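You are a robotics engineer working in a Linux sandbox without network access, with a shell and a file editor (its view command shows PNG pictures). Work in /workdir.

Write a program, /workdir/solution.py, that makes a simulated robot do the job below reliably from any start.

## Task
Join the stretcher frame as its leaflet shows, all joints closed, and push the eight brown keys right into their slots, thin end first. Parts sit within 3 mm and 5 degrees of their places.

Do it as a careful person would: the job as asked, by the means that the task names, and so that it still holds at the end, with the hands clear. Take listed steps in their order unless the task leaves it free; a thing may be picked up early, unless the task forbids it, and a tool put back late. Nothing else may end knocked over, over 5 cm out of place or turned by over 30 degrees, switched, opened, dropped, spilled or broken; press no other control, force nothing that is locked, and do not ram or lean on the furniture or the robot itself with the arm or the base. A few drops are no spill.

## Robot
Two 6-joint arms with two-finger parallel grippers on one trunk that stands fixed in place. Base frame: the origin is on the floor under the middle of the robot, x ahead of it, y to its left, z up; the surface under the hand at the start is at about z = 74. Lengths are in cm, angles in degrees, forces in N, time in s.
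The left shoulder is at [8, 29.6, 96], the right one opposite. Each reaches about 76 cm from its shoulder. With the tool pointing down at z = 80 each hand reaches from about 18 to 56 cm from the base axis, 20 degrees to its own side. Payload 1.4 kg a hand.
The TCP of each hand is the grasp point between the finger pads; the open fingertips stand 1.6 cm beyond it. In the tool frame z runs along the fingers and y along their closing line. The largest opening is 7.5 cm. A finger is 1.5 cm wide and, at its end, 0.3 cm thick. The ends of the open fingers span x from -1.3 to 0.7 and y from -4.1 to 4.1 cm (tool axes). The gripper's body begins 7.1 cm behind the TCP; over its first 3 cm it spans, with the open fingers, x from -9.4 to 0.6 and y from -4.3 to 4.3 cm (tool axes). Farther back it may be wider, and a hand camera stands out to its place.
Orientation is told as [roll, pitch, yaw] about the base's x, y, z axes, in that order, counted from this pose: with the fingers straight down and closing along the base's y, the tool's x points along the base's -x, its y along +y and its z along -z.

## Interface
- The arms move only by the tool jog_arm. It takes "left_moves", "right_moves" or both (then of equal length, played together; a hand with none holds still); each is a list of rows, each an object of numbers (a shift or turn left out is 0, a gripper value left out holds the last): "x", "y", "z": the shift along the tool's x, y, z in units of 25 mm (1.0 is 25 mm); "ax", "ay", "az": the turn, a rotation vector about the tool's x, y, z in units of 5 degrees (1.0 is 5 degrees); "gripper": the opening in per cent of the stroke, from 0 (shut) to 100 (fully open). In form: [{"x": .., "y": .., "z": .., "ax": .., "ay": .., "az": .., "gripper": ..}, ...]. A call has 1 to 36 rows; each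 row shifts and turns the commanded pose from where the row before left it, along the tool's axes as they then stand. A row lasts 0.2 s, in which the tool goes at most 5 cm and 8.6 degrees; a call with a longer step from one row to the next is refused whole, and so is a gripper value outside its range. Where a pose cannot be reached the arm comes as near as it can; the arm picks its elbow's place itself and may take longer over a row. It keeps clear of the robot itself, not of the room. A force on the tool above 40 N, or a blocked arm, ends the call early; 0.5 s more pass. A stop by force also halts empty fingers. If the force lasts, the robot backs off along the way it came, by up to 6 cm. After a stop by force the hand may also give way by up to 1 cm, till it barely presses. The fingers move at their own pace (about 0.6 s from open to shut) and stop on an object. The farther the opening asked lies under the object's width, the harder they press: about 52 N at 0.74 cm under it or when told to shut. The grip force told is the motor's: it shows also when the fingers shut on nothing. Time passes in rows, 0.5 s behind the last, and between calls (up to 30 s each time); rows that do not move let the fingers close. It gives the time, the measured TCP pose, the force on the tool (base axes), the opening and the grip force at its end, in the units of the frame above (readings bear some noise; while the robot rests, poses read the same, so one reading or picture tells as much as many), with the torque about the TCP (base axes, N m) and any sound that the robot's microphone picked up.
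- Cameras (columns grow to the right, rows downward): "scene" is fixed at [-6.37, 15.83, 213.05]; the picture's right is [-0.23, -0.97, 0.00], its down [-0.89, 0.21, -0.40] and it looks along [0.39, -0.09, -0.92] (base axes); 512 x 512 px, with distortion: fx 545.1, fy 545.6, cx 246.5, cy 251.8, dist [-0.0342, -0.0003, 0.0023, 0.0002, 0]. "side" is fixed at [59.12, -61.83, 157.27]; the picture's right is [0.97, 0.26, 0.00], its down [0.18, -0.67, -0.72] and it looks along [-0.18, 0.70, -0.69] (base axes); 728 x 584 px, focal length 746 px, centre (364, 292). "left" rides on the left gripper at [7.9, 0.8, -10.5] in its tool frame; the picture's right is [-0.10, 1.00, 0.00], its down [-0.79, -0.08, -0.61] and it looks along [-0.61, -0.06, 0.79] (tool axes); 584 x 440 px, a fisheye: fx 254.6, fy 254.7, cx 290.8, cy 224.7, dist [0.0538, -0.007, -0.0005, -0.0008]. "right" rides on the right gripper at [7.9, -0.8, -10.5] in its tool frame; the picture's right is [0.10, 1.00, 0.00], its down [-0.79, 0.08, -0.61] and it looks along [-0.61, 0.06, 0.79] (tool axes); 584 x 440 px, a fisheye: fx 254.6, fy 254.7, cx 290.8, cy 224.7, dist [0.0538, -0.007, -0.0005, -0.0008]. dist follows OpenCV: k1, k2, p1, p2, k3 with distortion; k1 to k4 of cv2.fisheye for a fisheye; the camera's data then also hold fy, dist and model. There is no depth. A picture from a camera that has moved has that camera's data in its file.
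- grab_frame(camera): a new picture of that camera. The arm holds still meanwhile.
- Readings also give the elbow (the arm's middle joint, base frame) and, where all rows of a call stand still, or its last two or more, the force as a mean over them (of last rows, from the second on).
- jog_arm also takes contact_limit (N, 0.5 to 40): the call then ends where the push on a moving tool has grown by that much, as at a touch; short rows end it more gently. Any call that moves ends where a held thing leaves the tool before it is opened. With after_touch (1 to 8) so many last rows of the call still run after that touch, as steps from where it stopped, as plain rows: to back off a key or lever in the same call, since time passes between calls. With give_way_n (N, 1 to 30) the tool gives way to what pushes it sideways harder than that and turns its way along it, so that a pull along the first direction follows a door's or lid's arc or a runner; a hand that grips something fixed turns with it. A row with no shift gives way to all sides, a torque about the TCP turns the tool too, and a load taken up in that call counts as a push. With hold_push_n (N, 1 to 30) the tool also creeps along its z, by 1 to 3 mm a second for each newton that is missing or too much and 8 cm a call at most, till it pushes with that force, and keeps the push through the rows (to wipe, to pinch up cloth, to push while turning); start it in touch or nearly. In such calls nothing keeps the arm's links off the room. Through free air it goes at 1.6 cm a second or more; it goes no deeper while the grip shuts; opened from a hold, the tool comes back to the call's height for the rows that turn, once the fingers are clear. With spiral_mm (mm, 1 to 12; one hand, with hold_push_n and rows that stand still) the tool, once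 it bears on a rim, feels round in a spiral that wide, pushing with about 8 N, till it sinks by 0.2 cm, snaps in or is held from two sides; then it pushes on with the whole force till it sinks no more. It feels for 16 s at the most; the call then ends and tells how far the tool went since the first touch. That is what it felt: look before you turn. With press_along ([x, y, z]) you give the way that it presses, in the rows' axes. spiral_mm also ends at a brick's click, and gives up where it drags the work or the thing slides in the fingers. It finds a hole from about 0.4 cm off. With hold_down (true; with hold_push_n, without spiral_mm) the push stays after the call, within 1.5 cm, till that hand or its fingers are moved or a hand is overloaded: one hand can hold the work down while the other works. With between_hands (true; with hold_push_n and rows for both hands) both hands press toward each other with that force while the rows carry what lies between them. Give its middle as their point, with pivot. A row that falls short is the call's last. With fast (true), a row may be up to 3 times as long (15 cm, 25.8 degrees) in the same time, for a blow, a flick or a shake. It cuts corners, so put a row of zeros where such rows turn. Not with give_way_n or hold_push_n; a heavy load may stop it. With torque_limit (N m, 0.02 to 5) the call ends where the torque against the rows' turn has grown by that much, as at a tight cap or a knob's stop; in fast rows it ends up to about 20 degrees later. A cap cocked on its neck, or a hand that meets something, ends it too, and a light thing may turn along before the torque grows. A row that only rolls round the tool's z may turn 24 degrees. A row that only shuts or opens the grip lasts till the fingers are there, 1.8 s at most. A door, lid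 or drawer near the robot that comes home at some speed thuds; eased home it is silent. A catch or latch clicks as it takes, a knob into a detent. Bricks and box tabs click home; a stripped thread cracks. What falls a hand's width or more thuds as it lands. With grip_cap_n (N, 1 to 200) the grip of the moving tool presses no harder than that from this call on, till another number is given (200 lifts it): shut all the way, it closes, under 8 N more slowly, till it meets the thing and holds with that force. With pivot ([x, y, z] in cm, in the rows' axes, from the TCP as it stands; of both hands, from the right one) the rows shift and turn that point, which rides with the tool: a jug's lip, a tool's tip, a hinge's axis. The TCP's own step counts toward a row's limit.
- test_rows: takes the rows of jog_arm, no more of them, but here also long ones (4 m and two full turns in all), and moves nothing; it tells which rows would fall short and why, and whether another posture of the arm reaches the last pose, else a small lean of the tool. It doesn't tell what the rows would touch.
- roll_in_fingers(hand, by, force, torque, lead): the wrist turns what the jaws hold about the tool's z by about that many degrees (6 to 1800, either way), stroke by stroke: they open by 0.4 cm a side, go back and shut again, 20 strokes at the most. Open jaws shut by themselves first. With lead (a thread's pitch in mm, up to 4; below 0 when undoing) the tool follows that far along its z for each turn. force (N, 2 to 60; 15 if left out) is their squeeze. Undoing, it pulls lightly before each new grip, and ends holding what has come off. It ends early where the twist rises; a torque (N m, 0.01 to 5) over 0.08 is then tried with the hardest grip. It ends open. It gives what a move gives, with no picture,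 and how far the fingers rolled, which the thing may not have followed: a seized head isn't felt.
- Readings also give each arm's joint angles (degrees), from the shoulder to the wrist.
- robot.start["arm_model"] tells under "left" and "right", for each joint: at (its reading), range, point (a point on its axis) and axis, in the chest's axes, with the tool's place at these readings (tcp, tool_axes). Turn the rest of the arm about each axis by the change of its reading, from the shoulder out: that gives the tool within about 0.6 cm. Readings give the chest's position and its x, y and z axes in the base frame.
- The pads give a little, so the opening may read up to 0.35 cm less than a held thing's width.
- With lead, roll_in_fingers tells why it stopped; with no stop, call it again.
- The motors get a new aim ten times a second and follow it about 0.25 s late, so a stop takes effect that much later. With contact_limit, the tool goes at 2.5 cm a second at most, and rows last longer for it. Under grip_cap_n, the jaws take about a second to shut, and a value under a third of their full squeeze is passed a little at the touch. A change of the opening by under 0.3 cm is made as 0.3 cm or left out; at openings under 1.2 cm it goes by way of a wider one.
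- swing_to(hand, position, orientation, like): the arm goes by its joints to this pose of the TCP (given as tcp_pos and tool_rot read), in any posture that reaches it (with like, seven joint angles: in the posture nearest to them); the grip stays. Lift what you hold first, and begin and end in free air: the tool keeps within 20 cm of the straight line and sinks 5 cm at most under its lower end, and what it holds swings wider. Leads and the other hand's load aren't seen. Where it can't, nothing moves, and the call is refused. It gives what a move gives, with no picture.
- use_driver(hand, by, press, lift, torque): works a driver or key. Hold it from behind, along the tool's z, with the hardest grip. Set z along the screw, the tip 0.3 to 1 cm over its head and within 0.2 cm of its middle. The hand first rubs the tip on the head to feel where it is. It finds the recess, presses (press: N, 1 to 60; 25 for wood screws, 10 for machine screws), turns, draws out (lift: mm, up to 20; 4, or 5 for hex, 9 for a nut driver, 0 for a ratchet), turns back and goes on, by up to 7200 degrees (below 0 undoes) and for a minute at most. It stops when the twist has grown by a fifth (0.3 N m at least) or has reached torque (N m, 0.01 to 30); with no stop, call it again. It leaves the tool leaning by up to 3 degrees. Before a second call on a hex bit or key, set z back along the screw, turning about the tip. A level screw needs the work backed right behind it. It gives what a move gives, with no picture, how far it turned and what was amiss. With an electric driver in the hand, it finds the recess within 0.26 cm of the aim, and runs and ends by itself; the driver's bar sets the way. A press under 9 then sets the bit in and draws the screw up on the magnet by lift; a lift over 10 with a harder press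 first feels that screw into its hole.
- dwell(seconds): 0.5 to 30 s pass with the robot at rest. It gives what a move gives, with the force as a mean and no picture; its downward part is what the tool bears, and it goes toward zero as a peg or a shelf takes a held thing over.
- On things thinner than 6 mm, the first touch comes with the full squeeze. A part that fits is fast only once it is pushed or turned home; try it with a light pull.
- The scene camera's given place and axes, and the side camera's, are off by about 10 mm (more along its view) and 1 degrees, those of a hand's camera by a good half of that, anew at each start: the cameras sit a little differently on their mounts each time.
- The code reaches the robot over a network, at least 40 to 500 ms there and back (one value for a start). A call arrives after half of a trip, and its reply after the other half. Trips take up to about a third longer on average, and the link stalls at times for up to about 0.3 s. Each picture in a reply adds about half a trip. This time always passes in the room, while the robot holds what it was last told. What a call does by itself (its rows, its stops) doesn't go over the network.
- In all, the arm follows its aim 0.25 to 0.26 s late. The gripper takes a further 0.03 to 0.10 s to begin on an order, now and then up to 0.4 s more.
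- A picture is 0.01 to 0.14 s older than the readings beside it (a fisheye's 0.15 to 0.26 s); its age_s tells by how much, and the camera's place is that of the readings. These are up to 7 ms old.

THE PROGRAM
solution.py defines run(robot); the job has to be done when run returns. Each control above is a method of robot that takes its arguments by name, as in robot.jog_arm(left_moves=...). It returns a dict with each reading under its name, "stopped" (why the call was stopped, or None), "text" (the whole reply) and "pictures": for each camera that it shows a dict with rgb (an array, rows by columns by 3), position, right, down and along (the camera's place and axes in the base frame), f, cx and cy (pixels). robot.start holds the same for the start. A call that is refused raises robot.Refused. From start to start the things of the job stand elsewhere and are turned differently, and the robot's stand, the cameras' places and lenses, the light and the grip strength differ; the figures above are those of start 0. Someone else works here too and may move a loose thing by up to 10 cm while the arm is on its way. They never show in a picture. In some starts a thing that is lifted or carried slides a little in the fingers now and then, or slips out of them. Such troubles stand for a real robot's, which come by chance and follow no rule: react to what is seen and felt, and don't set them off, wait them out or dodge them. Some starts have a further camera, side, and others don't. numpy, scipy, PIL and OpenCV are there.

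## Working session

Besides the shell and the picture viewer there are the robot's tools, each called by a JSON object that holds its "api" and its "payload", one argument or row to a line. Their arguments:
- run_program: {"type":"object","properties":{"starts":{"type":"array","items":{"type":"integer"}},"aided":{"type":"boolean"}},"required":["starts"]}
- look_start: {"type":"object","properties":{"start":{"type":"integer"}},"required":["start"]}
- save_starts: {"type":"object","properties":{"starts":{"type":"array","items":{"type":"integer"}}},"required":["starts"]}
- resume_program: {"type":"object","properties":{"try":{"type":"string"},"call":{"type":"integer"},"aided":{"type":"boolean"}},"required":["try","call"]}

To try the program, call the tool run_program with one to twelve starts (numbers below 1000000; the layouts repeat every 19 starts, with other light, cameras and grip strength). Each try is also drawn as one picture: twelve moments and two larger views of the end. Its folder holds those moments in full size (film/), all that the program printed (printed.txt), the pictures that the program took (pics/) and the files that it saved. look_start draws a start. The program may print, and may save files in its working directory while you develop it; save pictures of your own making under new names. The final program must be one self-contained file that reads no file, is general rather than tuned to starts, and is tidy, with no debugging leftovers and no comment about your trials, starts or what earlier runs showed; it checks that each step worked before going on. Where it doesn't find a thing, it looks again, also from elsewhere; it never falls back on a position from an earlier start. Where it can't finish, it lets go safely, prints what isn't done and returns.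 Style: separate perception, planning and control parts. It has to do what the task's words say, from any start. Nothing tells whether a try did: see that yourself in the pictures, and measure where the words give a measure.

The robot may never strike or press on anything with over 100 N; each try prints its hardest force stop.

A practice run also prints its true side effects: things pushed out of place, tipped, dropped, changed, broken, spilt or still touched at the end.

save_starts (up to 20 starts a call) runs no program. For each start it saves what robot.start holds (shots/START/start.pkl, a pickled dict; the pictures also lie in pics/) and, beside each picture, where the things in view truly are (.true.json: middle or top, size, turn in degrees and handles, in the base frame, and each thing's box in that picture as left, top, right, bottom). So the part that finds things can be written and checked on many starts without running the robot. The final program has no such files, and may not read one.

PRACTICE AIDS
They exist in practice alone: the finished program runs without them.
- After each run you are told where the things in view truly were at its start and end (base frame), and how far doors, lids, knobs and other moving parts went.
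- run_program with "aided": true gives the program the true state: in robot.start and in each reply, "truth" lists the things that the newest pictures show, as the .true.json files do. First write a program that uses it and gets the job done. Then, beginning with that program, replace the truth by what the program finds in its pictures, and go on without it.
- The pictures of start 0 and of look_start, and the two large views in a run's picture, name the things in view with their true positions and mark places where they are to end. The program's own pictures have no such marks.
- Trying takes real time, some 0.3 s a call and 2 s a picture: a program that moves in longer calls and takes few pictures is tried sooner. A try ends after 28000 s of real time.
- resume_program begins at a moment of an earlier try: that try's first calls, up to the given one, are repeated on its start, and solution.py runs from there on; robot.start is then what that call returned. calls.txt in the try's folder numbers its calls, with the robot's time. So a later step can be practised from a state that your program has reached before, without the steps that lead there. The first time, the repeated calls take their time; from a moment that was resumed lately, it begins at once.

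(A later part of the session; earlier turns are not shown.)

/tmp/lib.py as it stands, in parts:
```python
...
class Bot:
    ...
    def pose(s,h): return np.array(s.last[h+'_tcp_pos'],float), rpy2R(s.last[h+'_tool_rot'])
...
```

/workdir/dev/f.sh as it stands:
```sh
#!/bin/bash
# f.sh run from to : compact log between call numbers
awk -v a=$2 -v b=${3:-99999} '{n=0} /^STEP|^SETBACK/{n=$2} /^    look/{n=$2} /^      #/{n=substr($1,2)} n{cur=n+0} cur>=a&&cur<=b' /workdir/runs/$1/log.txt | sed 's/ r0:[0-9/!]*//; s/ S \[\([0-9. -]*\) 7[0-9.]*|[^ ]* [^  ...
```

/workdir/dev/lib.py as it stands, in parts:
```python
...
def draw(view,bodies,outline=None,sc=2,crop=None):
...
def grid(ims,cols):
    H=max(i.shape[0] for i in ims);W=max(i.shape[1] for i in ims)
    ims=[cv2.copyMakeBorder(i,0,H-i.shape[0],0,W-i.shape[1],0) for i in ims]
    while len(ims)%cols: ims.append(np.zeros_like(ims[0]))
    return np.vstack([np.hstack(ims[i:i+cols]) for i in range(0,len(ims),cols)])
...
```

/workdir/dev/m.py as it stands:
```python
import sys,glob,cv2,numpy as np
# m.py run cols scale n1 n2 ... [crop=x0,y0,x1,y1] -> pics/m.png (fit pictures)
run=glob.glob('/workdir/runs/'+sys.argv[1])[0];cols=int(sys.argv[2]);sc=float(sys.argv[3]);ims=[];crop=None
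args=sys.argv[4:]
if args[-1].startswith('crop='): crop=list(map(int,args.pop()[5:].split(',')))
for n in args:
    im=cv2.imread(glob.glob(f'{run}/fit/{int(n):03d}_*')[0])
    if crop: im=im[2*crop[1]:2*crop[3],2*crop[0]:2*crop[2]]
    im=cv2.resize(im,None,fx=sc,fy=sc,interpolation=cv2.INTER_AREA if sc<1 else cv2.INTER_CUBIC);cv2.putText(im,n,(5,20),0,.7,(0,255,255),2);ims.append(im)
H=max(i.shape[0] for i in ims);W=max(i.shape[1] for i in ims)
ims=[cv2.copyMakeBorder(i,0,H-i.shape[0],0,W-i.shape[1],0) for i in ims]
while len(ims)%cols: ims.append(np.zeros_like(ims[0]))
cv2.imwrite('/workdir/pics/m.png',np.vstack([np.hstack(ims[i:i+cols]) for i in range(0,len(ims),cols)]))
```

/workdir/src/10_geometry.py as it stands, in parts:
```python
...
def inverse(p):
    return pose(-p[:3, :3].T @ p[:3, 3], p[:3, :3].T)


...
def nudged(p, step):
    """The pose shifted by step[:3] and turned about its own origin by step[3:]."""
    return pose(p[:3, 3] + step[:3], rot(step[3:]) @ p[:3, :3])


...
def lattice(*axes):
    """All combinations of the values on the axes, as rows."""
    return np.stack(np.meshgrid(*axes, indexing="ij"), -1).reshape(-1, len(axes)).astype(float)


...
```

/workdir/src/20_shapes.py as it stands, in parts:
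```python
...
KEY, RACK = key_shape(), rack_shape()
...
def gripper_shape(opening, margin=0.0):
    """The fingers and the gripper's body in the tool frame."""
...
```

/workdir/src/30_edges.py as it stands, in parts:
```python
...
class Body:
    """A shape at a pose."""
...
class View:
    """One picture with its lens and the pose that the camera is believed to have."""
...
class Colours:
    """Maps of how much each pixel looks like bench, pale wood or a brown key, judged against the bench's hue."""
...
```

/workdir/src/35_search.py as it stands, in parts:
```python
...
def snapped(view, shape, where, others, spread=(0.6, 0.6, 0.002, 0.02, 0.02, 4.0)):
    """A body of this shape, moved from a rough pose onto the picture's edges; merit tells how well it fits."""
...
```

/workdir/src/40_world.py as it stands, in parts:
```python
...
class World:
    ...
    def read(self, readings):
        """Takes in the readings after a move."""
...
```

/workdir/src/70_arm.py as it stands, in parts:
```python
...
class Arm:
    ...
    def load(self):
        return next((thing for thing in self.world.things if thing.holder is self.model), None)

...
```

```bash
cd /workdir && W=175 dev/f.sh 029_start5 964 994 | grep -v '^look.*scene' | cut -c1-175; python3 dev/m.py 029_start5 4 0.5 163 974 978 990 2>&1 | tail -1;  ls runs/029_start5/fit | awk -F_ '$1>965&&$1<995' | tr '\n' ' '
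```

```text
look 964 right 0.3s S1:152/183 L2:57/60 b3:165/166 s4:169/178 s5:87/88
#965 r n=4 [42.7,-2.4,79.67] r=[-0.7,2.5,-2.3] F=[-3.3,-2.0,0.0] w=4.75
look 966 right 0.3s S1:117/156 L2:59/59 b3:179/187 s4:176/182 s5:78/79
#967 r n=1 [42.6,-2.42,79.55] r=[-0.7,2.6,-2.3] F=[0.4,0.4,-0.2] w=4.75
#968 r n=1 [42.61,-2.45,79.57] r=[-0.7,2.6,-2.3] F=[0.9,-0.4,0.0] w=4.75
#969 r n=1 [42.61,-2.46,79.6] r=[-0.7,2.6,-2.3] F=[0.2,0.8,-1.0] w=4.75
#970 r n=8 [42.63,-2.49,76.67] r=[-0.7,2.5,-2.4] F=[-0.3,-0.5,0.7] w=4.75
#971 r n=1 [42.57,-2.47,76.19] r=[-0.8,2.7,-2.3] F=[-1.0,-2.4,0.6] w=4.75
#972 r n=2 [42.62,-2.46,76.2] r=[-1.0,2.5,-2.2] F=[-0.6,-0.8,1.3] w=3.17
#973 r n=4 [42.93,-2.52,77.08] r=[-1.4,2.5,-2.3] F=[-0.7,-1.2,-0.8] w=3.17
look 974 right 0.3s S1:91/135 L2:23/23 b3:204/216 s4:131/139 s5:73/73
held s4 [41.58 -2.59 76.52|-0.9 0.5 0.2] grip [0.12 -0.01 0.41|179.8 -0.6 179.8] T[42.7,-2.1,76.5] 89.0
#975 r n=12 [40.23,-8.26,82.94] r=[-1.1,2.2,-2.9] F=[1.9,0.8,-0.9] w=0.0 g=42.1 EVENT ['stopped in row 7 (right hand): the held thing left the tool; the commanded pose is now 
SETBACK 975 stopped in row 7 (right hand): the held thing left the tool; the commanded pose is now the measured one ['join','g','bring','g','bring','carry','move','play','send
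#976 r n=2 [40.19,-8.28,82.91] r=[-1.2,2.4,-3.0] F=[0.7,0.4,0.2] w=4.0
STEP 976 t=1679.7 S1(50.4,15.9,-86)f1.0 L2(26.9,16.1,-89)f7.7 b3(35.4,-8.5,-1)f0.0 s5(58.8,28.8,-71)f8.0
view [39.02 -8.4  74.  ]
#977 r n=22 [34.94,-7.0,87.63] r=[2.6,-0.3,127.2] F=[0.9,1.6,0.0] w=7.5
look 978 right 0.3s S1:148/210 L2:116/138 b3:133/150 s5:84/91 LOST s4
STEP 978 t=1684.9 S1(50.5,15.8,-85)f1.3 L2(26.9,16.1,-89)f7.6 b3(35.4,-8.5,-1)f0.0 s5(58.8,28.8,-71)f8.0
survey
#979 r n=23 [18.89,-50.18,96.92] r=[1.4,1.8,-1.5] F=[0.3,0.3,-0.5] w=7.5
STEP 980 t=1690.7 S1(50.5,15.8,-85)f1.3 L2(26.9,16.1,-89)f7.6 b3(35.4,-8.5,-1)f0.0 s4(41.2,-0.2,12)f0.0 s5(58.9,28.8,-71)f8.0
bring S1[50.52 15.84 75.69|0.1 0.1 -85.5]
bring s4[41.19 -0.19 75.70|0.0 0.0 11.6]
take s4[41.19 -0.19 75.70|0.0 0.0 11.6] right hold(at0.1 flip0 p12 sk0)
#981 r n=26 [41.53,-0.47,81.14] r=[-0.2,-9.1,9.4] F=[-1.8,-1.6,0.4] w=4.8
look 982 right 0.5s S1:117/146 L2:92/109 b3:159/160 s5:32/32
#983 r n=4 [41.53,-0.32,79.64] r=[-0.3,-9.0,9.5] F=[0.1,0.2,-0.2] w=4.8
#984 r n=1 [41.44,-0.22,79.56] r=[-0.3,-9.0,9.5] F=[-0.1,-1.0,0.2] w=4.8
#985 r n=8 [42.15,-0.07,76.09] r=[-0.3,-9.0,9.1] F=[-0.2,-0.4,0.3] w=4.8
#986 r n=1 [42.07,-0.11,75.82] r=[-0.3,-9.3,9.4] F=[2.4,1.1,1.6] w=4.8
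#987 r n=1 [42.24,-0.04,75.94] r=[-0.2,-9.5,9.3] F=[0.6,-0.6,-0.1] w=4.8
#988 r n=2 [42.35,-0.04,76.11] r=[-0.2,-9.5,9.6] F=[-1.9,-1.0,-0.3] w=3.33
#989 r n=3 [42.32,-0.16,76.7] r=[-0.4,-9.3,9.6] F=[-0.1,-0.1,-1.4] w=3.33
look 990 right 1.1s S1:56/86 L2:94/110 b3:186/187 s5:28/29
held s4 [41.04 -0.13 76.67|-0.2 0.1 11.4] grip [-0.11 -0.03 0.09|179.9 -11.9 -179.6] T[42.4,0.4,76.3] -112.0
#991 r n=2 [42.39,-0.03,76.91] r=[-0.3,-9.3,9.6] F=[0.3,-0.4,-0.6] w=4.63
#992 r n=5 [41.76,-0.28,80.33] r=[-0.3,-9.3,9.9] F=[1.2,1.4,-0.8] w=4.63
look 993 right 0.5s S1:106/142 L2:106/132 b3:161/162 s5:29/32
SETBACK 993 the part has slid in the fingers ['join','g','bring','g','bring','lift','look_at_load']
STEP 993 t=1712.3 S1(50.5,15.8,-85)f1.8 L2(26.9,16.1,-89)f7.6 b3(35.4,-8.5,-1)f0.0 s4(41.1,-0.0,11)f0.0 s5(58.9,28.8,-71)f8.0
bring S1[50.52 15.84 75.69|0.1 0.0 -85.4]
bring s4[41.15 -0.03 75.70|-0.0 0.0 11.4]
take s4[41.15 -0.03 75.70|-0.0 0.0 11.4] right hold(at0.1 flip0 p12 sk0)
#994 r n=1 [41.48,-0.19,80.87] r=[-0.4,-9.2,9.9] F=[0.2,-0.7,-1.1] w=4.63
966_right.jpg 974_right.jpg 978_right.jpg 980_scene.jpg 982_right.jpg 990_right.jpg 993_right.jpg 
```

```bash
cd /workdir && grep -B1 -n 'tip \[-0.09 -0.18  1.67\]\|tip \[-1.27' runs/029_start1/log.txt | cut -c1-220; cat dev/lib.py | head -40; for r in runs/029_*; do grep -A12 '^  take [SLsb]' $r/log.txt | grep -o 'w=[23]\.[0-9]* g=[1-9][0-9]' | cut -c3-6; done | sort | uniq -c | tr '\n' ' '
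```

```text
796-    look 566 left 0.3s r0:93/93 L1:89/90 S2:161/166 b3:126/133 s4:191/195 s5:36/37! k6:24/30 k11:20/37! k12:12/21!
797:      held k6 [55.79 13.53 75.33|0.5 -0.4 3.5] grip [-1.79 0.01 2.15|-179.7 -15.0 179.4] T[55.3, 13.2, 75.3] -86.0 tip [-1.27  0.3  -0.33] open 0.25
--
801-    look 569 left 0.5s r0:87/87 L1:75/76 S2:155/164 b3:123/129 s4:202/205 s5:36/37! k6:21/31 k11:20/37! k12:12/21!
802:      held k6 [57.11 13.15 76.57|0.3 -18.4 2.7] grip [-2.00 -0.03 1.70|-180.0 2.6 -179.8] T[56.5, 12.9, 76.1] -86.0 tip [-0.09 -0.18  1.67] open 0.25
import glob,os,pickle,json,sys,time
def source(upto='99'):
    return ''.join(open(f).read() for f in sorted(glob.glob('/workdir/src/*.py')) if os.path.basename(f)[:2]<=upto)
exec(compile(source(os.environ.get('UPTO','99')),'solution','exec'))
def draw(view,bodies,outline=None,sc=2,crop=None):
    im=cv2.resize(view.rgb.astype(np.uint8)[...,::-1],None,fx=sc,fy=sc,interpolation=cv2.INTER_CUBIC)
    o=outline or Outline(view,bodies)
    px=view.pixels(o.points(view,bodies))
    g=getattr(o,'good',np.ones(len(px),bool))
    for p,k in zip(px,g):
        cv2.circle(im,tuple(np.rint(((p+.5)*sc-.5)*16).astype(int).tolist()),16,(255,0,0) if k else (0,0,255),-1,cv2.LINE_AA,4)
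    if crop: im=im[crop[1]*sc:crop[3]*sc,crop[0]*sc:crop[2]*sc]
    return im
def grid(ims,cols):
    H=max(i.shape[0] for i in ims);W=max(i.shape[1] for i in ims)
    ims=[cv2.copyMakeBorder(i,0,H-i.shape[0],0,W-i.shape[1],0) for i in ims]
    while len(ims)%cols: ims.append(np.zeros_like(ims[0]))
    return np.vstack([np.hstack(ims[i:i+cols]) for i in range(0,len(ims),cols)])
def true_pose(t):
    n=t['name'];x,y,z=t['centre'];a=t['yaw']
    if n in('stamped stretcher bar','long stretcher bar'): return 'long',flat(x,y,BAR_Z,a+180)
    if n=='short stretcher bar': return 'short',flat(x,y,BAR_Z,a-90)
    if n=='cross brace': return 'brace',flat(x,y,BAR_Z,a+90)
    if n=='canvas key': return 'key',flat(x,y,75.87,a+90)
    if n=='key rest': return 'rack',flat(x,y,74,a+90)
    return None,None
def read_pose(r,h): return pose(r[h+'_tcp_pos'],Rotation.from_euler('xyz',r[h+'_tool_rot'],degrees=True).as_matrix()@TOOL_DOWN)
np.set_printoptions(precision=2,suppress=True,linewidth=170)
def load_eyes(n):
    class U(pickle.Unpickler):
        def persistent_load(s,p): return globals()[p]
    return U(open(f'/workdir/recs/eyes{n}.pkl','rb')).load()
def mapim(E,extra=(),sc=1):
    t=E.terrain;im=cv2.cvtColor(np.uint8(255-(t.top-74)*10),8);im[t.bench]=(190,230,190)
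    for b,c in [(b,(0,100,200)) for b in E.world.things]+list(extra):
        for blk,m in zip(b.shape.corners,b.shape.material):
            i,j=cells_of(apply(b.pose,blk));cv2.polylines(im,[cv2.convexHull(np.stack([j,i],1))],True,c if m!=HOLE else (0,0,255),1 if m!=HOLE else 2)
    return cv2.resize(np.ascontiguousarray(im[20:340,60:560][::-1,::-1]),None,fx=sc,fy=sc,interpolation=cv2.INTER_AREA)
     12 2.52      28 2.53      11 2.54       3 2.55      32 3.15      26 3.16     115 3.17      23 3.18      83 3.19     100 3.33      33 3.36       7 3.38 
```

```bash
cd /workdir && grep -c 'w=3.3[3-8] g=[1-9][0-9]' runs/029_*/log.txt | tr '\n' ' '; ls runs/029_start1/pics | sed -n '1,3p;300,302p'; ls runs/029_start1/ck | tr '\n' ' ' | tail -c 200; du -sh runs/029_start1/ck runs; df -h /workdir | tail -1; sed -n 1,60p src/30_edges.py
```

```text
runs/029_start0/log.txt:0 runs/029_start1/log.txt:0 runs/029_start14/log.txt:0 runs/029_start15/log.txt:0 runs/029_start16/log.txt:0 runs/029_start2/log.txt:0 runs/029_start3/log.txt:0 runs/029_start5/log.txt:197 000_left.json
000_left.png
000_right.json
623_left.png
626_left.json
626_left.png
l 0517.pkl 0542.pkl 0588.pkl 0616.pkl 0642.pkl 0659.pkl 0661.pkl 0663.pkl 0665.pkl 0667.pkl 0670.pkl 0672.pkl 0674.pkl 0677.pkl 0680.pkl 0682.pkl 0684.pkl 0686.pkl 0688.pkl 0690.pkl 0692.pkl 0695.pkl 491M	runs/029_start1/ck
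8.9G	runs
/dev/vda        252G   12G   70G  14% /
# ======================================================================================
# Perception: fitting shapes to the edges in a picture
# ======================================================================================

# How bright and how red each material looks, on a rough scale.
LOOK_BRIGHT = np.array([0.0, 0.5, -0.4, -0.7, -1.6, -1.6, 0.0])
LOOK_RED = np.array([-1.0, 0.4, 0.3, 1.0, 0.5, 0.0, 0.0])
GAMMA = 1.4        # brings pixel values near to the scale on which the lens blurs


class Body:
    """A shape at a pose."""

    def __init__(self, shape, where, rides=False, traced=True):
        self.shape, self.pose = shape, where
        self.rides = rides          # the pose is told in the camera's frame
        self.traced = traced        # False: it only hides other things
        self.shown = self.matched = 0

    @property
    def share(self):
        """How much of its outline was found in the last picture."""
        return self.matched / max(self.shown, 1)


class View:
    """One picture with its lens and the pose that the camera is believed to have."""

    def __init__(self, picture):
        self.rgb = np.asarray(picture["rgb"], np.float32)
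        self.focal = np.array([picture["f"], picture.get("fy", picture["f"])], float)
        self.centre = np.array([picture["cx"], picture["cy"]], float)
        self.dist = np.array(picture.get("dist", np.zeros(5)), float)
        self.fisheye = picture.get("model") == "fisheye"
        axes = np.stack([picture["right"], picture["down"], picture["along"]], 1)
        self.pose = pose(picture["position"], Rotation.from_matrix(axes).as_matrix())
        self.seen = []
        lit = cv2.blur(self.rgb.max(2), (5, 5)) > 9
        self.usable = cv2.erode(cv2.morphologyEx(lit.astype(np.uint8), cv2.MORPH_CLOSE, np.ones((15, 15))),
                                np.ones((13, 13)), borderValue=0) > 0

    def pixels(self, local):
        """Picture points of points in the camera's frame."""
        x, y, z = np.moveaxis(local, -1, 0)
        k = self.dist
        if self.fisheye:
            r = np.hypot(x, y) + 1e-9
            t = np.minimum(np.arctan2(r, z), 1.7)
            t2 = t * t
            scale = t * (1 + t2 * (k[0] + t2 * (k[1] + t2 * (k[2] + t2 * k[3])))) / r
            u, v = x * scale, y * scale
        else:
            z = np.maximum(z, 1e-3)
            x, y = np.clip(x / z, -1.2, 1.2), np.clip(y / z, -1.2, 1.2)
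            r2 = x * x + y * y
            scale = 1 + r2 * (k[0] + r2 * (k[1] + r2 * k[4]))
            u = x * scale + 2 * k[2] * x * y + k[3] * (r2 + 2 * x * x)
            v = y * scale + 2 * k[3] * x * y + k[2] * (r2 + 2 * y * y)
        return np.stack([u, v], -1) * self.focal + self.centre
```

```bash
cd /workdir && rm -rf runs/0[01]*/ck runs/02[0-8]*/ck; cat > dev/ck.py <<'EOF'
exec(open('/workdir/dev/lib.py').read())
from PIL import Image
class U(pickle.Unpickler):
    def persistent_load(s,p): return None if p[0]=='robot' else globals()[p[1]]
def ck(run,n): return U(open(f'/workdir/runs/{run}/ck/{n:04d}.pkl','rb')).load()[1]
def picture(run,n):
    f=glob.glob(f'/workdir/runs/{run}/pics/{n:03d}_*.png')[0];p=json.load(open(f[:-3]+'json'));p['rgb']=np.array(Image.open(f).convert('RGB'));return p,f.split('_')[-1][:-4]
def PP(x,y,z,a,b,c): return pose((x,y,z),Rotation.from_euler('xyz',(a,b,c),degrees=True).as_matrix())
def pp(p):
    e=Rotation.from_matrix(p[:3,:3]).as_euler('xyz',degrees=True);return f'[{p[0,3]:.2f} {p[1,3]:.2f} {p[2,3]:.2f}|{e[0]:.1f} {e[1]:.1f} {e[2]:.1f}]'
EOF
cat > /tmp/t1.py <<'EOF'
exec(open('/workdir/dev/ck.py').read())
J=ck('029_start1',542);W=J.world;h=W.hands['left']
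p,c=picture('029_start1',569);print({k:v for k,v in p.items() if k!='rgb'})
v=View(p);v.colours=Colours(v)
tool=PP(57.11,13.15,76.57,.3,-18.4,2.7)@inverse(PP(-2,-.03,1.7,-180,2.6,-179.8));v.pose=tool@h.mount
grip=PP(-1.79,0.01,2.15,-179.7,-15.0,179.4)
others=[Body(gripper_shape(1.7,0.05),inverse(h.mount),rides=True,traced=False)]+[t for t in W.things if t.shape is not KEY]
ims=[]
for slip in [None]+list(lattice([0],[0],(0,.5),[0],(0,15,-15),[0])):
    b=snapped(v,KEY,tool@nudged(pose(),np.zeros(6) if slip is None else slip)@grip,others,(.08,.02,.08,.3,1.6,.3) if slip is None else (.8,.03,.4,.3,7.5,.3))
    print(slip,b.matched,b.shown,round(b.merit,2),pp(inverse(tool)@b.pose),pp(b.pose))
    ims.append(draw(v,[b]+[Body(o.shape,o.pose,o.rides,False) for o in others],sc=4,crop=(240,170,340,300)))
cv2.imwrite('pics/m.png',cv2.convertScaleAbs(grid(ims,4),alpha=2))
EOF
python3 /tmp/t1.py; sed -n 60,290p src/30_edges.py | grep -v '^$' | sed -n 1,260p | head -230 | tail -175
```

```text
{'position': [48.15, -16.91, 90.35], 'right': [-0.9906, -0.0203, -0.1353], 'down': [-0.0995, 0.7859, 0.6102], 'along': [0.0938, 0.618, -0.7806], 'f': 254.6, 'cx': 290.8, 'cy': 224.7, 'fy': 254.7, 'dist': [0.0538, -0.007, -0.0005, -0.0008], 'model': 'fisheye', 'age_s': 0.2}
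None 0 30 0.0 [-1.79 0.01 2.15|-179.7 -15.0 179.4] [57.03 13.19 76.08|0.4 -0.8 3.6]
[0. 0. 0. 0. 0. 0.] 2 21 0.03 [-2.06 0.02 2.11|-179.7 -14.6 179.4] [57.27 13.21 76.19|0.4 -1.2 3.6]
[ 0.  0.  0.  0. 15.  0.] 0 30 0.0 [-1.17 0.01 2.54|-179.5 -30.0 179.3] [56.54 13.16 75.54|0.5 14.2 3.6]
[  0.   0.   0.   0. -15.   0.] 1 31 0.03 [-2.27 0.01 1.62|-179.9 0.0 179.4] [57.34 13.20 76.72|0.2 -15.8 3.5]
[0.  0.  0.5 0.  0.  0. ] 0 34 0.0 [-1.79 0.01 2.65|-179.7 -15.0 179.4] [57.16 13.20 75.60|0.4 -0.8 3.6]
[ 0.   0.   0.5  0.  15.   0. ] 0 31 0.0 [-1.17 0.01 3.04|-179.5 -30.0 179.3] [56.68 13.17 75.06|0.5 14.2 3.6]
[  0.    0.    0.5   0.  -15.    0. ] 1 20 0.04 [-2.46 0.02 2.06|-179.9 0.1 179.4] [57.65 13.22 76.35|0.2 -15.9 3.5]
        reach = (shape.offset + normal @ place[:3, 3]) / np.where(np.abs(slope) < 1e-9, 1e-9, slope)
        entries = np.where(slope < 0, reach, -np.inf)
        enter, leave = entries.max(2), np.where(slope < 0, np.inf, reach).min(2)
        enter = np.where((enter < leave) & (enter > 0), enter, np.inf)
        block = enter.argmin(1)
        rows = np.arange(len(near))
        first = enter[rows, block]
        material = shape.material[block]
        upright = normal[block, entries[rows, block].argmax(1)] @ up < 0.5
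        material = np.where((material == WOOD) & upright, WOOD_SIDE, material)
        closer = first < distance[near]
        hit = near[closer]
        distance[hit], owner[hit], look[hit] = first[closer], index, material[closer]
    return distance, owner, look
class Outline:
    """The points on edges of the bodies that should show in a view, with the looks on both sides."""
    def __init__(self, view, bodies, pitch=4.0):
        found = []
        for index, body in enumerate(bodies):
            if not body.traced:
                continue
            shape, place = body.shape, view.local(body)
            points = apply(place, shape.points)
            tangents = shape.tangents @ place[:3, :3].T
            facing = (np.einsum("nsk,nk->ns", shape.sides @ place[:3, :3].T, points) < 0).any(1)
            pixels = view.pixels(points)
            along = view.pixels(points + shape.spacing * tangents) - pixels
            every = 2 ** np.clip(np.rint(np.log2(pitch / (np.linalg.norm(along, axis=1) + 1e-6))), 0, 6)
            keep = np.flatnonzero(facing & view.inside(pixels) & ((shape.rank + every // 2) % every == 0))
            found.append((np.full(len(keep), index), keep, points[keep], tangents[keep], along[keep]))
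        body, number, points, tangents, along = (np.concatenate(column) for column in zip(*found))
        depth = np.linalg.norm(points, axis=1)
        across = unit(np.cross(points, tangents)) * (depth / view.focal[0])[:, None]
        normals = unit(along[:, ::-1] * (1, -1))
        normals *= np.sign(((view.pixels(points + across) - view.pixels(points)) * normals).sum(1))[:, None]
        offsets = np.array([-0.3, 0.3, -2.0, 2.0])[:, None, None]
        distance, owner, look = (a.reshape(4, -1) for a in
                                 cast(view, bodies, unit(points + offsets * across).reshape(-1, 3)))
        own = ((owner[:2] == body) & (np.abs(distance[:2] - depth) < 0.02 * depth)).any(0)
        covered = (distance[:2] < 0.98 * depth).any(0) | ((distance[2:] < 0.98 * depth) & (owner[2:] != body)).any(0)
        bright = LOOK_BRIGHT[look[1]] - LOOK_BRIGHT[look[0]]
        red = LOOK_RED[look[1]] - LOOK_RED[look[0]]
        on_bench = (look[:2] == BENCH).any(0) & ~(look[:2] == FINGER).any(0)
        keep = own & ~covered & (look[0] != look[1]) & ~(look == UNKNOWN).any(0)
        self.body, self.number, self.normals = body[keep], number[keep], normals[keep]
        self.looks = look[:2, keep]
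        self.clean = (look[:2] == look[2:]).all(0)[keep]
        self.signature = unit(np.stack([np.where(on_bench, 0.25, 1.0) * bright, red], 1))[keep]
    def points(self, view, bodies):
        """The outline in the camera's frame, at the present poses."""
        out = np.zeros((len(self.body), 3))
        for index in np.unique(self.body):
            mine = self.body == index
            out[mine] = apply(view.local(bodies[index]), bodies[index].shape.points[self.number[mine]])
        return out
def trace(view, outline, pixels, reach):
    """Looks along each normal for the expected step in colour; gives its offset and whether it is there."""
    offsets = np.arange(-reach - 3.0, reach + 3.01, 0.5)
    along = outline.normals[:, ::-1] * (1, -1)
    grid = (pixels[:, None, None] + offsets[None, :, None, None] * outline.normals[:, None, None]
            + np.array([-1.5, -0.5, 0.5, 1.5])[None, None, :, None] * along[:, None, None])
    colour = sample(view.rgb, grid).mean(2)
    logs = np.log(colour + 10)
    bright, red = logs[..., :2].mean(2), 3.5 * (logs[..., 0] - logs[..., 1])
    signal = outline.signature[:, :1] * bright + outline.signature[:, 1:] * red
    step = (signal[:, 6:] + signal[:, 5:-1] - signal[:, 1:-5] - signal[:, :-6])[:, 3:-3] / 2
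    middle = offsets[6:-6]
    peak = np.ones_like(step, bool)
    peak[:, 1:] &= step[:, 1:] >= step[:, :-1]
    peak[:, :-1] &= step[:, :-1] >= step[:, 1:]
    merit = np.sqrt(np.maximum(step, 0)) * peak * (1 - 0.5 * (middle / reach) ** 2)
    best = merit.argmax(1)
    rows = np.arange(len(best))
    found = (step[rows, best] > 0.13) & (best > 0) & (best < len(middle) - 1)
    window = colour[rows[:, None], best[:, None] + 6 + np.arange(-4, 5)] ** GAMMA
    mix = np.stack([window[..., :2].mean(2), 3.0 * (window[..., 0] - window[..., 1])], 2)
    rise = np.einsum("nsk,nk->ns", np.diff(mix, axis=1), mix[:, -1] - mix[:, 0])
    rise = np.maximum(rise - 0.3 * rise.max(1, keepdims=True), 0)
    fine = rise @ (0.5 * np.arange(-3.5, 4)) / (rise.sum(1) + 1e-9)
    return middle[best] + fine, found
def fit(view, bodies, free=(), covariance=None, reaches=(8, 5, 3, 2), start=None):
    """Moves the free things (the view or bodies) until the outlines lie on the picture's edges.
    covariance tells how far they may stray from start, their poses as first believed. Each body is
    told how many of its outline points should show and how many matched. Gives the new covariance
    and the outline.
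    """
    start = start or [thing.pose.copy() for thing in free]
    prior = np.linalg.inv(covariance) if free else np.zeros((0, 0))
    normal = prior
    for reach in reaches:
        outline = Outline(view, bodies, 4.0 if reach < 5 else 7.0)
        if len(outline.body) < 4:
            error, found = np.zeros(len(outline.body)), np.zeros(len(outline.body), bool)
            break
        points = outline.points(view, bodies)
        pixels = view.pixels(points)
        offset, found = trace(view, outline, pixels, reach)
        target = pixels + offset[:, None] * outline.normals
        riding = np.array([body.rides for body in bodies])[outline.body]
        for scale in (0.6 * reach, 0.35 * reach, 0.2 * reach):
            error = ((target - pixels) * outline.normals).sum(1)
            if not free:
                break
            slope = np.stack([((view.pixels(points + 0.01 * e) - pixels) * outline.normals).sum(1) * 100
                              for e in np.eye(3)], 1)
            jacobian = np.zeros((len(points), len(prior)))
            for k, thing in enumerate(free):
                if thing is view:
                    mine, origin, sign, axes = ~riding, 0.0, -1, view.pose[:3, :3]
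                else:
                    mine, origin, sign = outline.body == bodies.index(thing), view.local(thing)[:3, 3], 1
                    axes = np.eye(3) if thing.rides else view.pose[:3, :3]
                jacobian[mine, 6 * k:6 * k + 3] = sign * slope[mine] @ axes.T
                jacobian[mine, 6 * k + 3:6 * k + 6] = sign * np.radians(
                    np.cross(points[mine] - origin, slope[mine]) @ axes.T)
            weight = found * np.where(outline.clean, 1.0, 0.4) / (1 + (error / max(scale, 0.5)) ** 2) ** 2
            weight /= max(0.8, 0.3 * reach) ** 2
            drift = np.concatenate([difference(thing.pose, p) for thing, p in zip(free, start)])
            normal = prior + jacobian.T @ (weight[:, None] * jacobian)
            step = np.linalg.solve(normal, jacobian.T @ (weight * error) - prior @ drift)
            for k, thing in enumerate(free):
                thing.pose = nudged(thing.pose, step[6 * k:6 * k + 6])
            points = outline.points(view, bodies)
            pixels = view.pixels(points)
        outline.target, outline.found = target, found
    good = found & (np.abs(error) < 1.0)
    for index, body in enumerate(bodies):
        if body.traced:
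            body.shown, body.matched = int((outline.body == index).sum()), int(good[outline.body == index].sum())
    outline.error, outline.good = error, good
    return np.linalg.inv(normal), outline
def ramp(values, low, high):
    return np.clip((values - low) / (high - low), 0, 1)
class Colours:
    """Maps of how much each pixel looks like bench, pale wood or a brown key, judged against the bench's hue."""
    def __init__(self, view):
        smooth = cv2.GaussianBlur(view.rgb, (0, 0), 0.8)
        logs = np.log(smooth + 5)
        red, yellow = logs[..., 0] - logs[..., 1], logs[..., 1] - logs[..., 2]
        green = (red < -0.03) & (yellow > 0) & (smooth[..., 1] > 70) & view.usable
        counts, edges = np.histogram(red[green], np.arange(-0.35, 0, 0.02))
        green &= np.abs(red - edges[counts.argmax()] - 0.01) < 0.04
        if not green.any():
            green = view.usable
        red, yellow, bright = (image - np.median(image[green]) for image in (red, yellow, logs[..., 1]))
        lit = (ramp(smooth.max(2), 25, 50) * view.usable).astype(np.float32)
        self.bench = lit * ramp(-np.abs(red + 0.02), -0.13, -0.07) * ramp(yellow, -0.12, -0.06)
        self.wood = lit * ramp(red, 0.05, 0.12) * ramp(yellow + 0.1 * ramp(bright, 0.1, 0.25), -0.06, 0.02)
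        self.key = lit * ramp(red - 0.6 * yellow, 0.17, 0.24) * ramp(-bright, 0.0, 0.2) * (red < 0.6)
def align(view, bodies, group, spread, pivot):
    """Searches widely for the motion of a group of bodies that makes their outline part wood from bench.
    The group is shifted, and turned about the pivot, within the spread. Gives the motion as a pose.
    """
    outline = Outline(view, bodies, 8.0)
    pairs = np.sort(outline.looks, axis=0)
    use = (pairs[0] == BENCH) & (pairs[1] <= BROWN) & np.array([b in group for b in bodies])[outline.body]
    if use.sum() < 12:
        return np.eye(4)
    points = apply(view.pose, outline.points(view, bodies)[use])
    inward = outline.normals[use] * np.where(outline.looks[0, use] == BENCH, 1, -1)[:, None]
    contrast = view.colours.wood - view.colours.bench
    random = np.random.default_rng(0)
    spread = np.maximum(spread, 1e-4)
    steps, width = np.zeros((1, 6)), spread.copy()
    for count, blur in ((1200, 7), (500, 6), (400, 5), (300, 4), (300, 3), (300, 2.5), (200, 2), (200, 2)):
        blur = blur if view.fisheye else max(blur / 2, 1.5)
        image = cv2.GaussianBlur(contrast, (0, 0), blur)
        drawn = steps[random.integers(len(steps), size=count)] + random.normal(size=(count, 6)) * width
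        steps = np.vstack([steps, drawn])
        turns = Rotation.from_rotvec(-steps[:, 3:], degrees=True).as_matrix()
        pixels = view.project((points - pivot) @ turns + pivot + steps[:, None, :3])
        score = (sample(image, pixels + blur * inward) - sample(image, pixels - blur * inward)).mean(1)
        steps = steps[np.argsort(0.003 * ((steps / spread) ** 2).sum(1) - score)[:12]]
        width = width * 0.6
    return pose(pivot + steps[0, :3], rot(steps[0, 3:])) @ pose(-pivot)
```

View /workdir/pics/m.png

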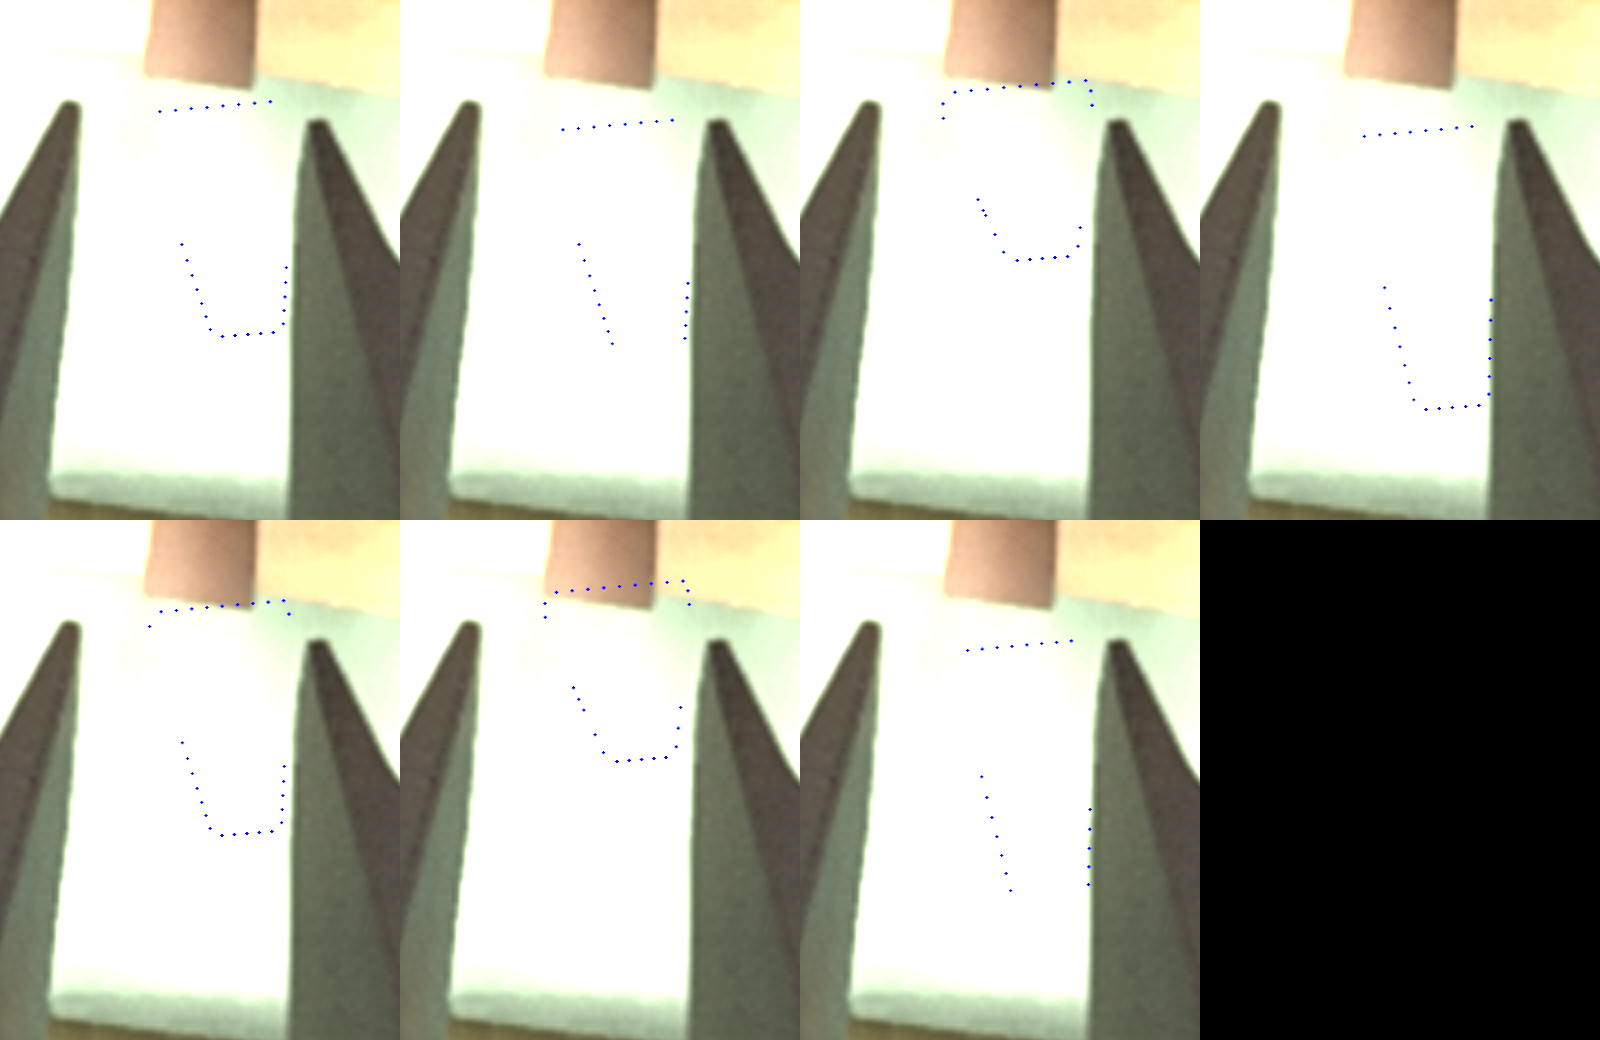

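```bash
cd /workdir && ls runs/029_start1/pics/*.png | wc -l; ls runs/029_start1/fit | wc -l; ls runs/029_start1/pics | grep png | tail -8 | tr '\n' ' '; ls runs/029_start1/fit | tail -8 | tr '\n' ' '; sed -n '566,570p' runs/029_start1/calls.txt | cut -c1-100; tail -2 runs/029_start1/calls.txt | cut -c1-100;  ls runs/029_start1/pics | grep png | awk -F_ '$1>545&&$1<625' | tr '\n' ' '; echo;  ls runs/029_start1/fit | awk -F_ '$1>545&&$1<590' | tr '\n' ' '
```

```text
189
184
736_scene.png 738_left.png 740_left.png 742_left.png 744_scene.png 746_right.png 749_left.png 751_scene.png 680_left.jpg 682_scene.jpg 684_left.jpg 686_left.jpg 688_left.jpg 690_scene.jpg 692_right.jpg 695_left.jpg 566 878.4 s grab_frame
567 881.7 s jog_arm
568 883.6 s jog_arm
569 883.7 s grab_frame
570 887.3 s jog_arm
696 1138.5 s jog_arm
697 1138.7 s grab_frame
547_left.png 549_left.png 552_left.png 554_left.png 566_left.png 569_right.png 573_right.png 574_right.png 580_right.png 583_right.png 590_right.png 592_right.png 595_left.png 598_left.png 601_left.png 608_left.png 610_left.png 617_left.png 620_left.png 623_left.png 
548_left.jpg 551_left.jpg 558_left.jpg 560_left.jpg 566_left.jpg 569_left.jpg 572_left.jpg 575_left.jpg 578_left.jpg 580_left.jpg 582_left.jpg 584_left.jpg 588_left.jpg 
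```

```bash
cd /workdir && python3 - <<'EOF'
s=open('dev/ck.py').read()
s=s.replace("f=glob.glob(f'/workdir/runs/{run}/pics/{n:03d}_*.png')[0];","num=lambda f:int(os.path.basename(f).split('_')[0]);k=sorted(map(num,glob.glob(f'/workdir/runs/{run}/fit/*'))).index(n);f=sorted((f for f in glob.glob(f'/workdir/runs/{run}/pics/*.png') if num(f)),key=num)[k];")
open('dev/ck.py','w').write(s)
EOF
python3 /tmp/t1.py | tail -7
```

```text
None 14 30 0.36 [-1.80 0.01 2.14|-179.7 -14.7 179.4] [57.04 13.19 76.10|0.4 -1.1 3.6]
[0. 0. 0. 0. 0. 0.] 19 34 0.4 [-1.71 0.01 2.01|-179.7 -15.3 179.4] [56.91 13.19 76.19|0.4 -0.5 3.6]
[ 0.  0.  0.  0. 15.  0.] 11 27 0.3 [-1.34 -0.00 2.19|-179.5 -28.1 179.3] [56.61 13.15 75.92|0.5 12.3 3.6]
[  0.   0.   0.   0. -15.   0.] 28 37 0.61 [-2.00 0.00 1.70|-179.9 2.6 179.4] [57.11 13.18 76.57|0.2 -18.4 3.5]
[0.  0.  0.5 0.  0.  0. ] 11 21 0.44 [-2.07 0.02 2.48|-179.7 -13.1 179.4] [57.39 13.21 75.83|0.4 -2.7 3.6]
[ 0.   0.   0.5  0.  15.   0. ] 8 25 0.28 [-1.67 0.01 3.08|-179.5 -33.0 179.3] [57.17 13.20 75.15|0.5 17.2 3.7]
[  0.    0.    0.5   0.  -15.    0. ] 15 22 0.59 [-2.25 0.01 2.26|-179.8 -1.7 179.5] [57.50 13.21 76.10|0.2 -14.1 3.5]
```

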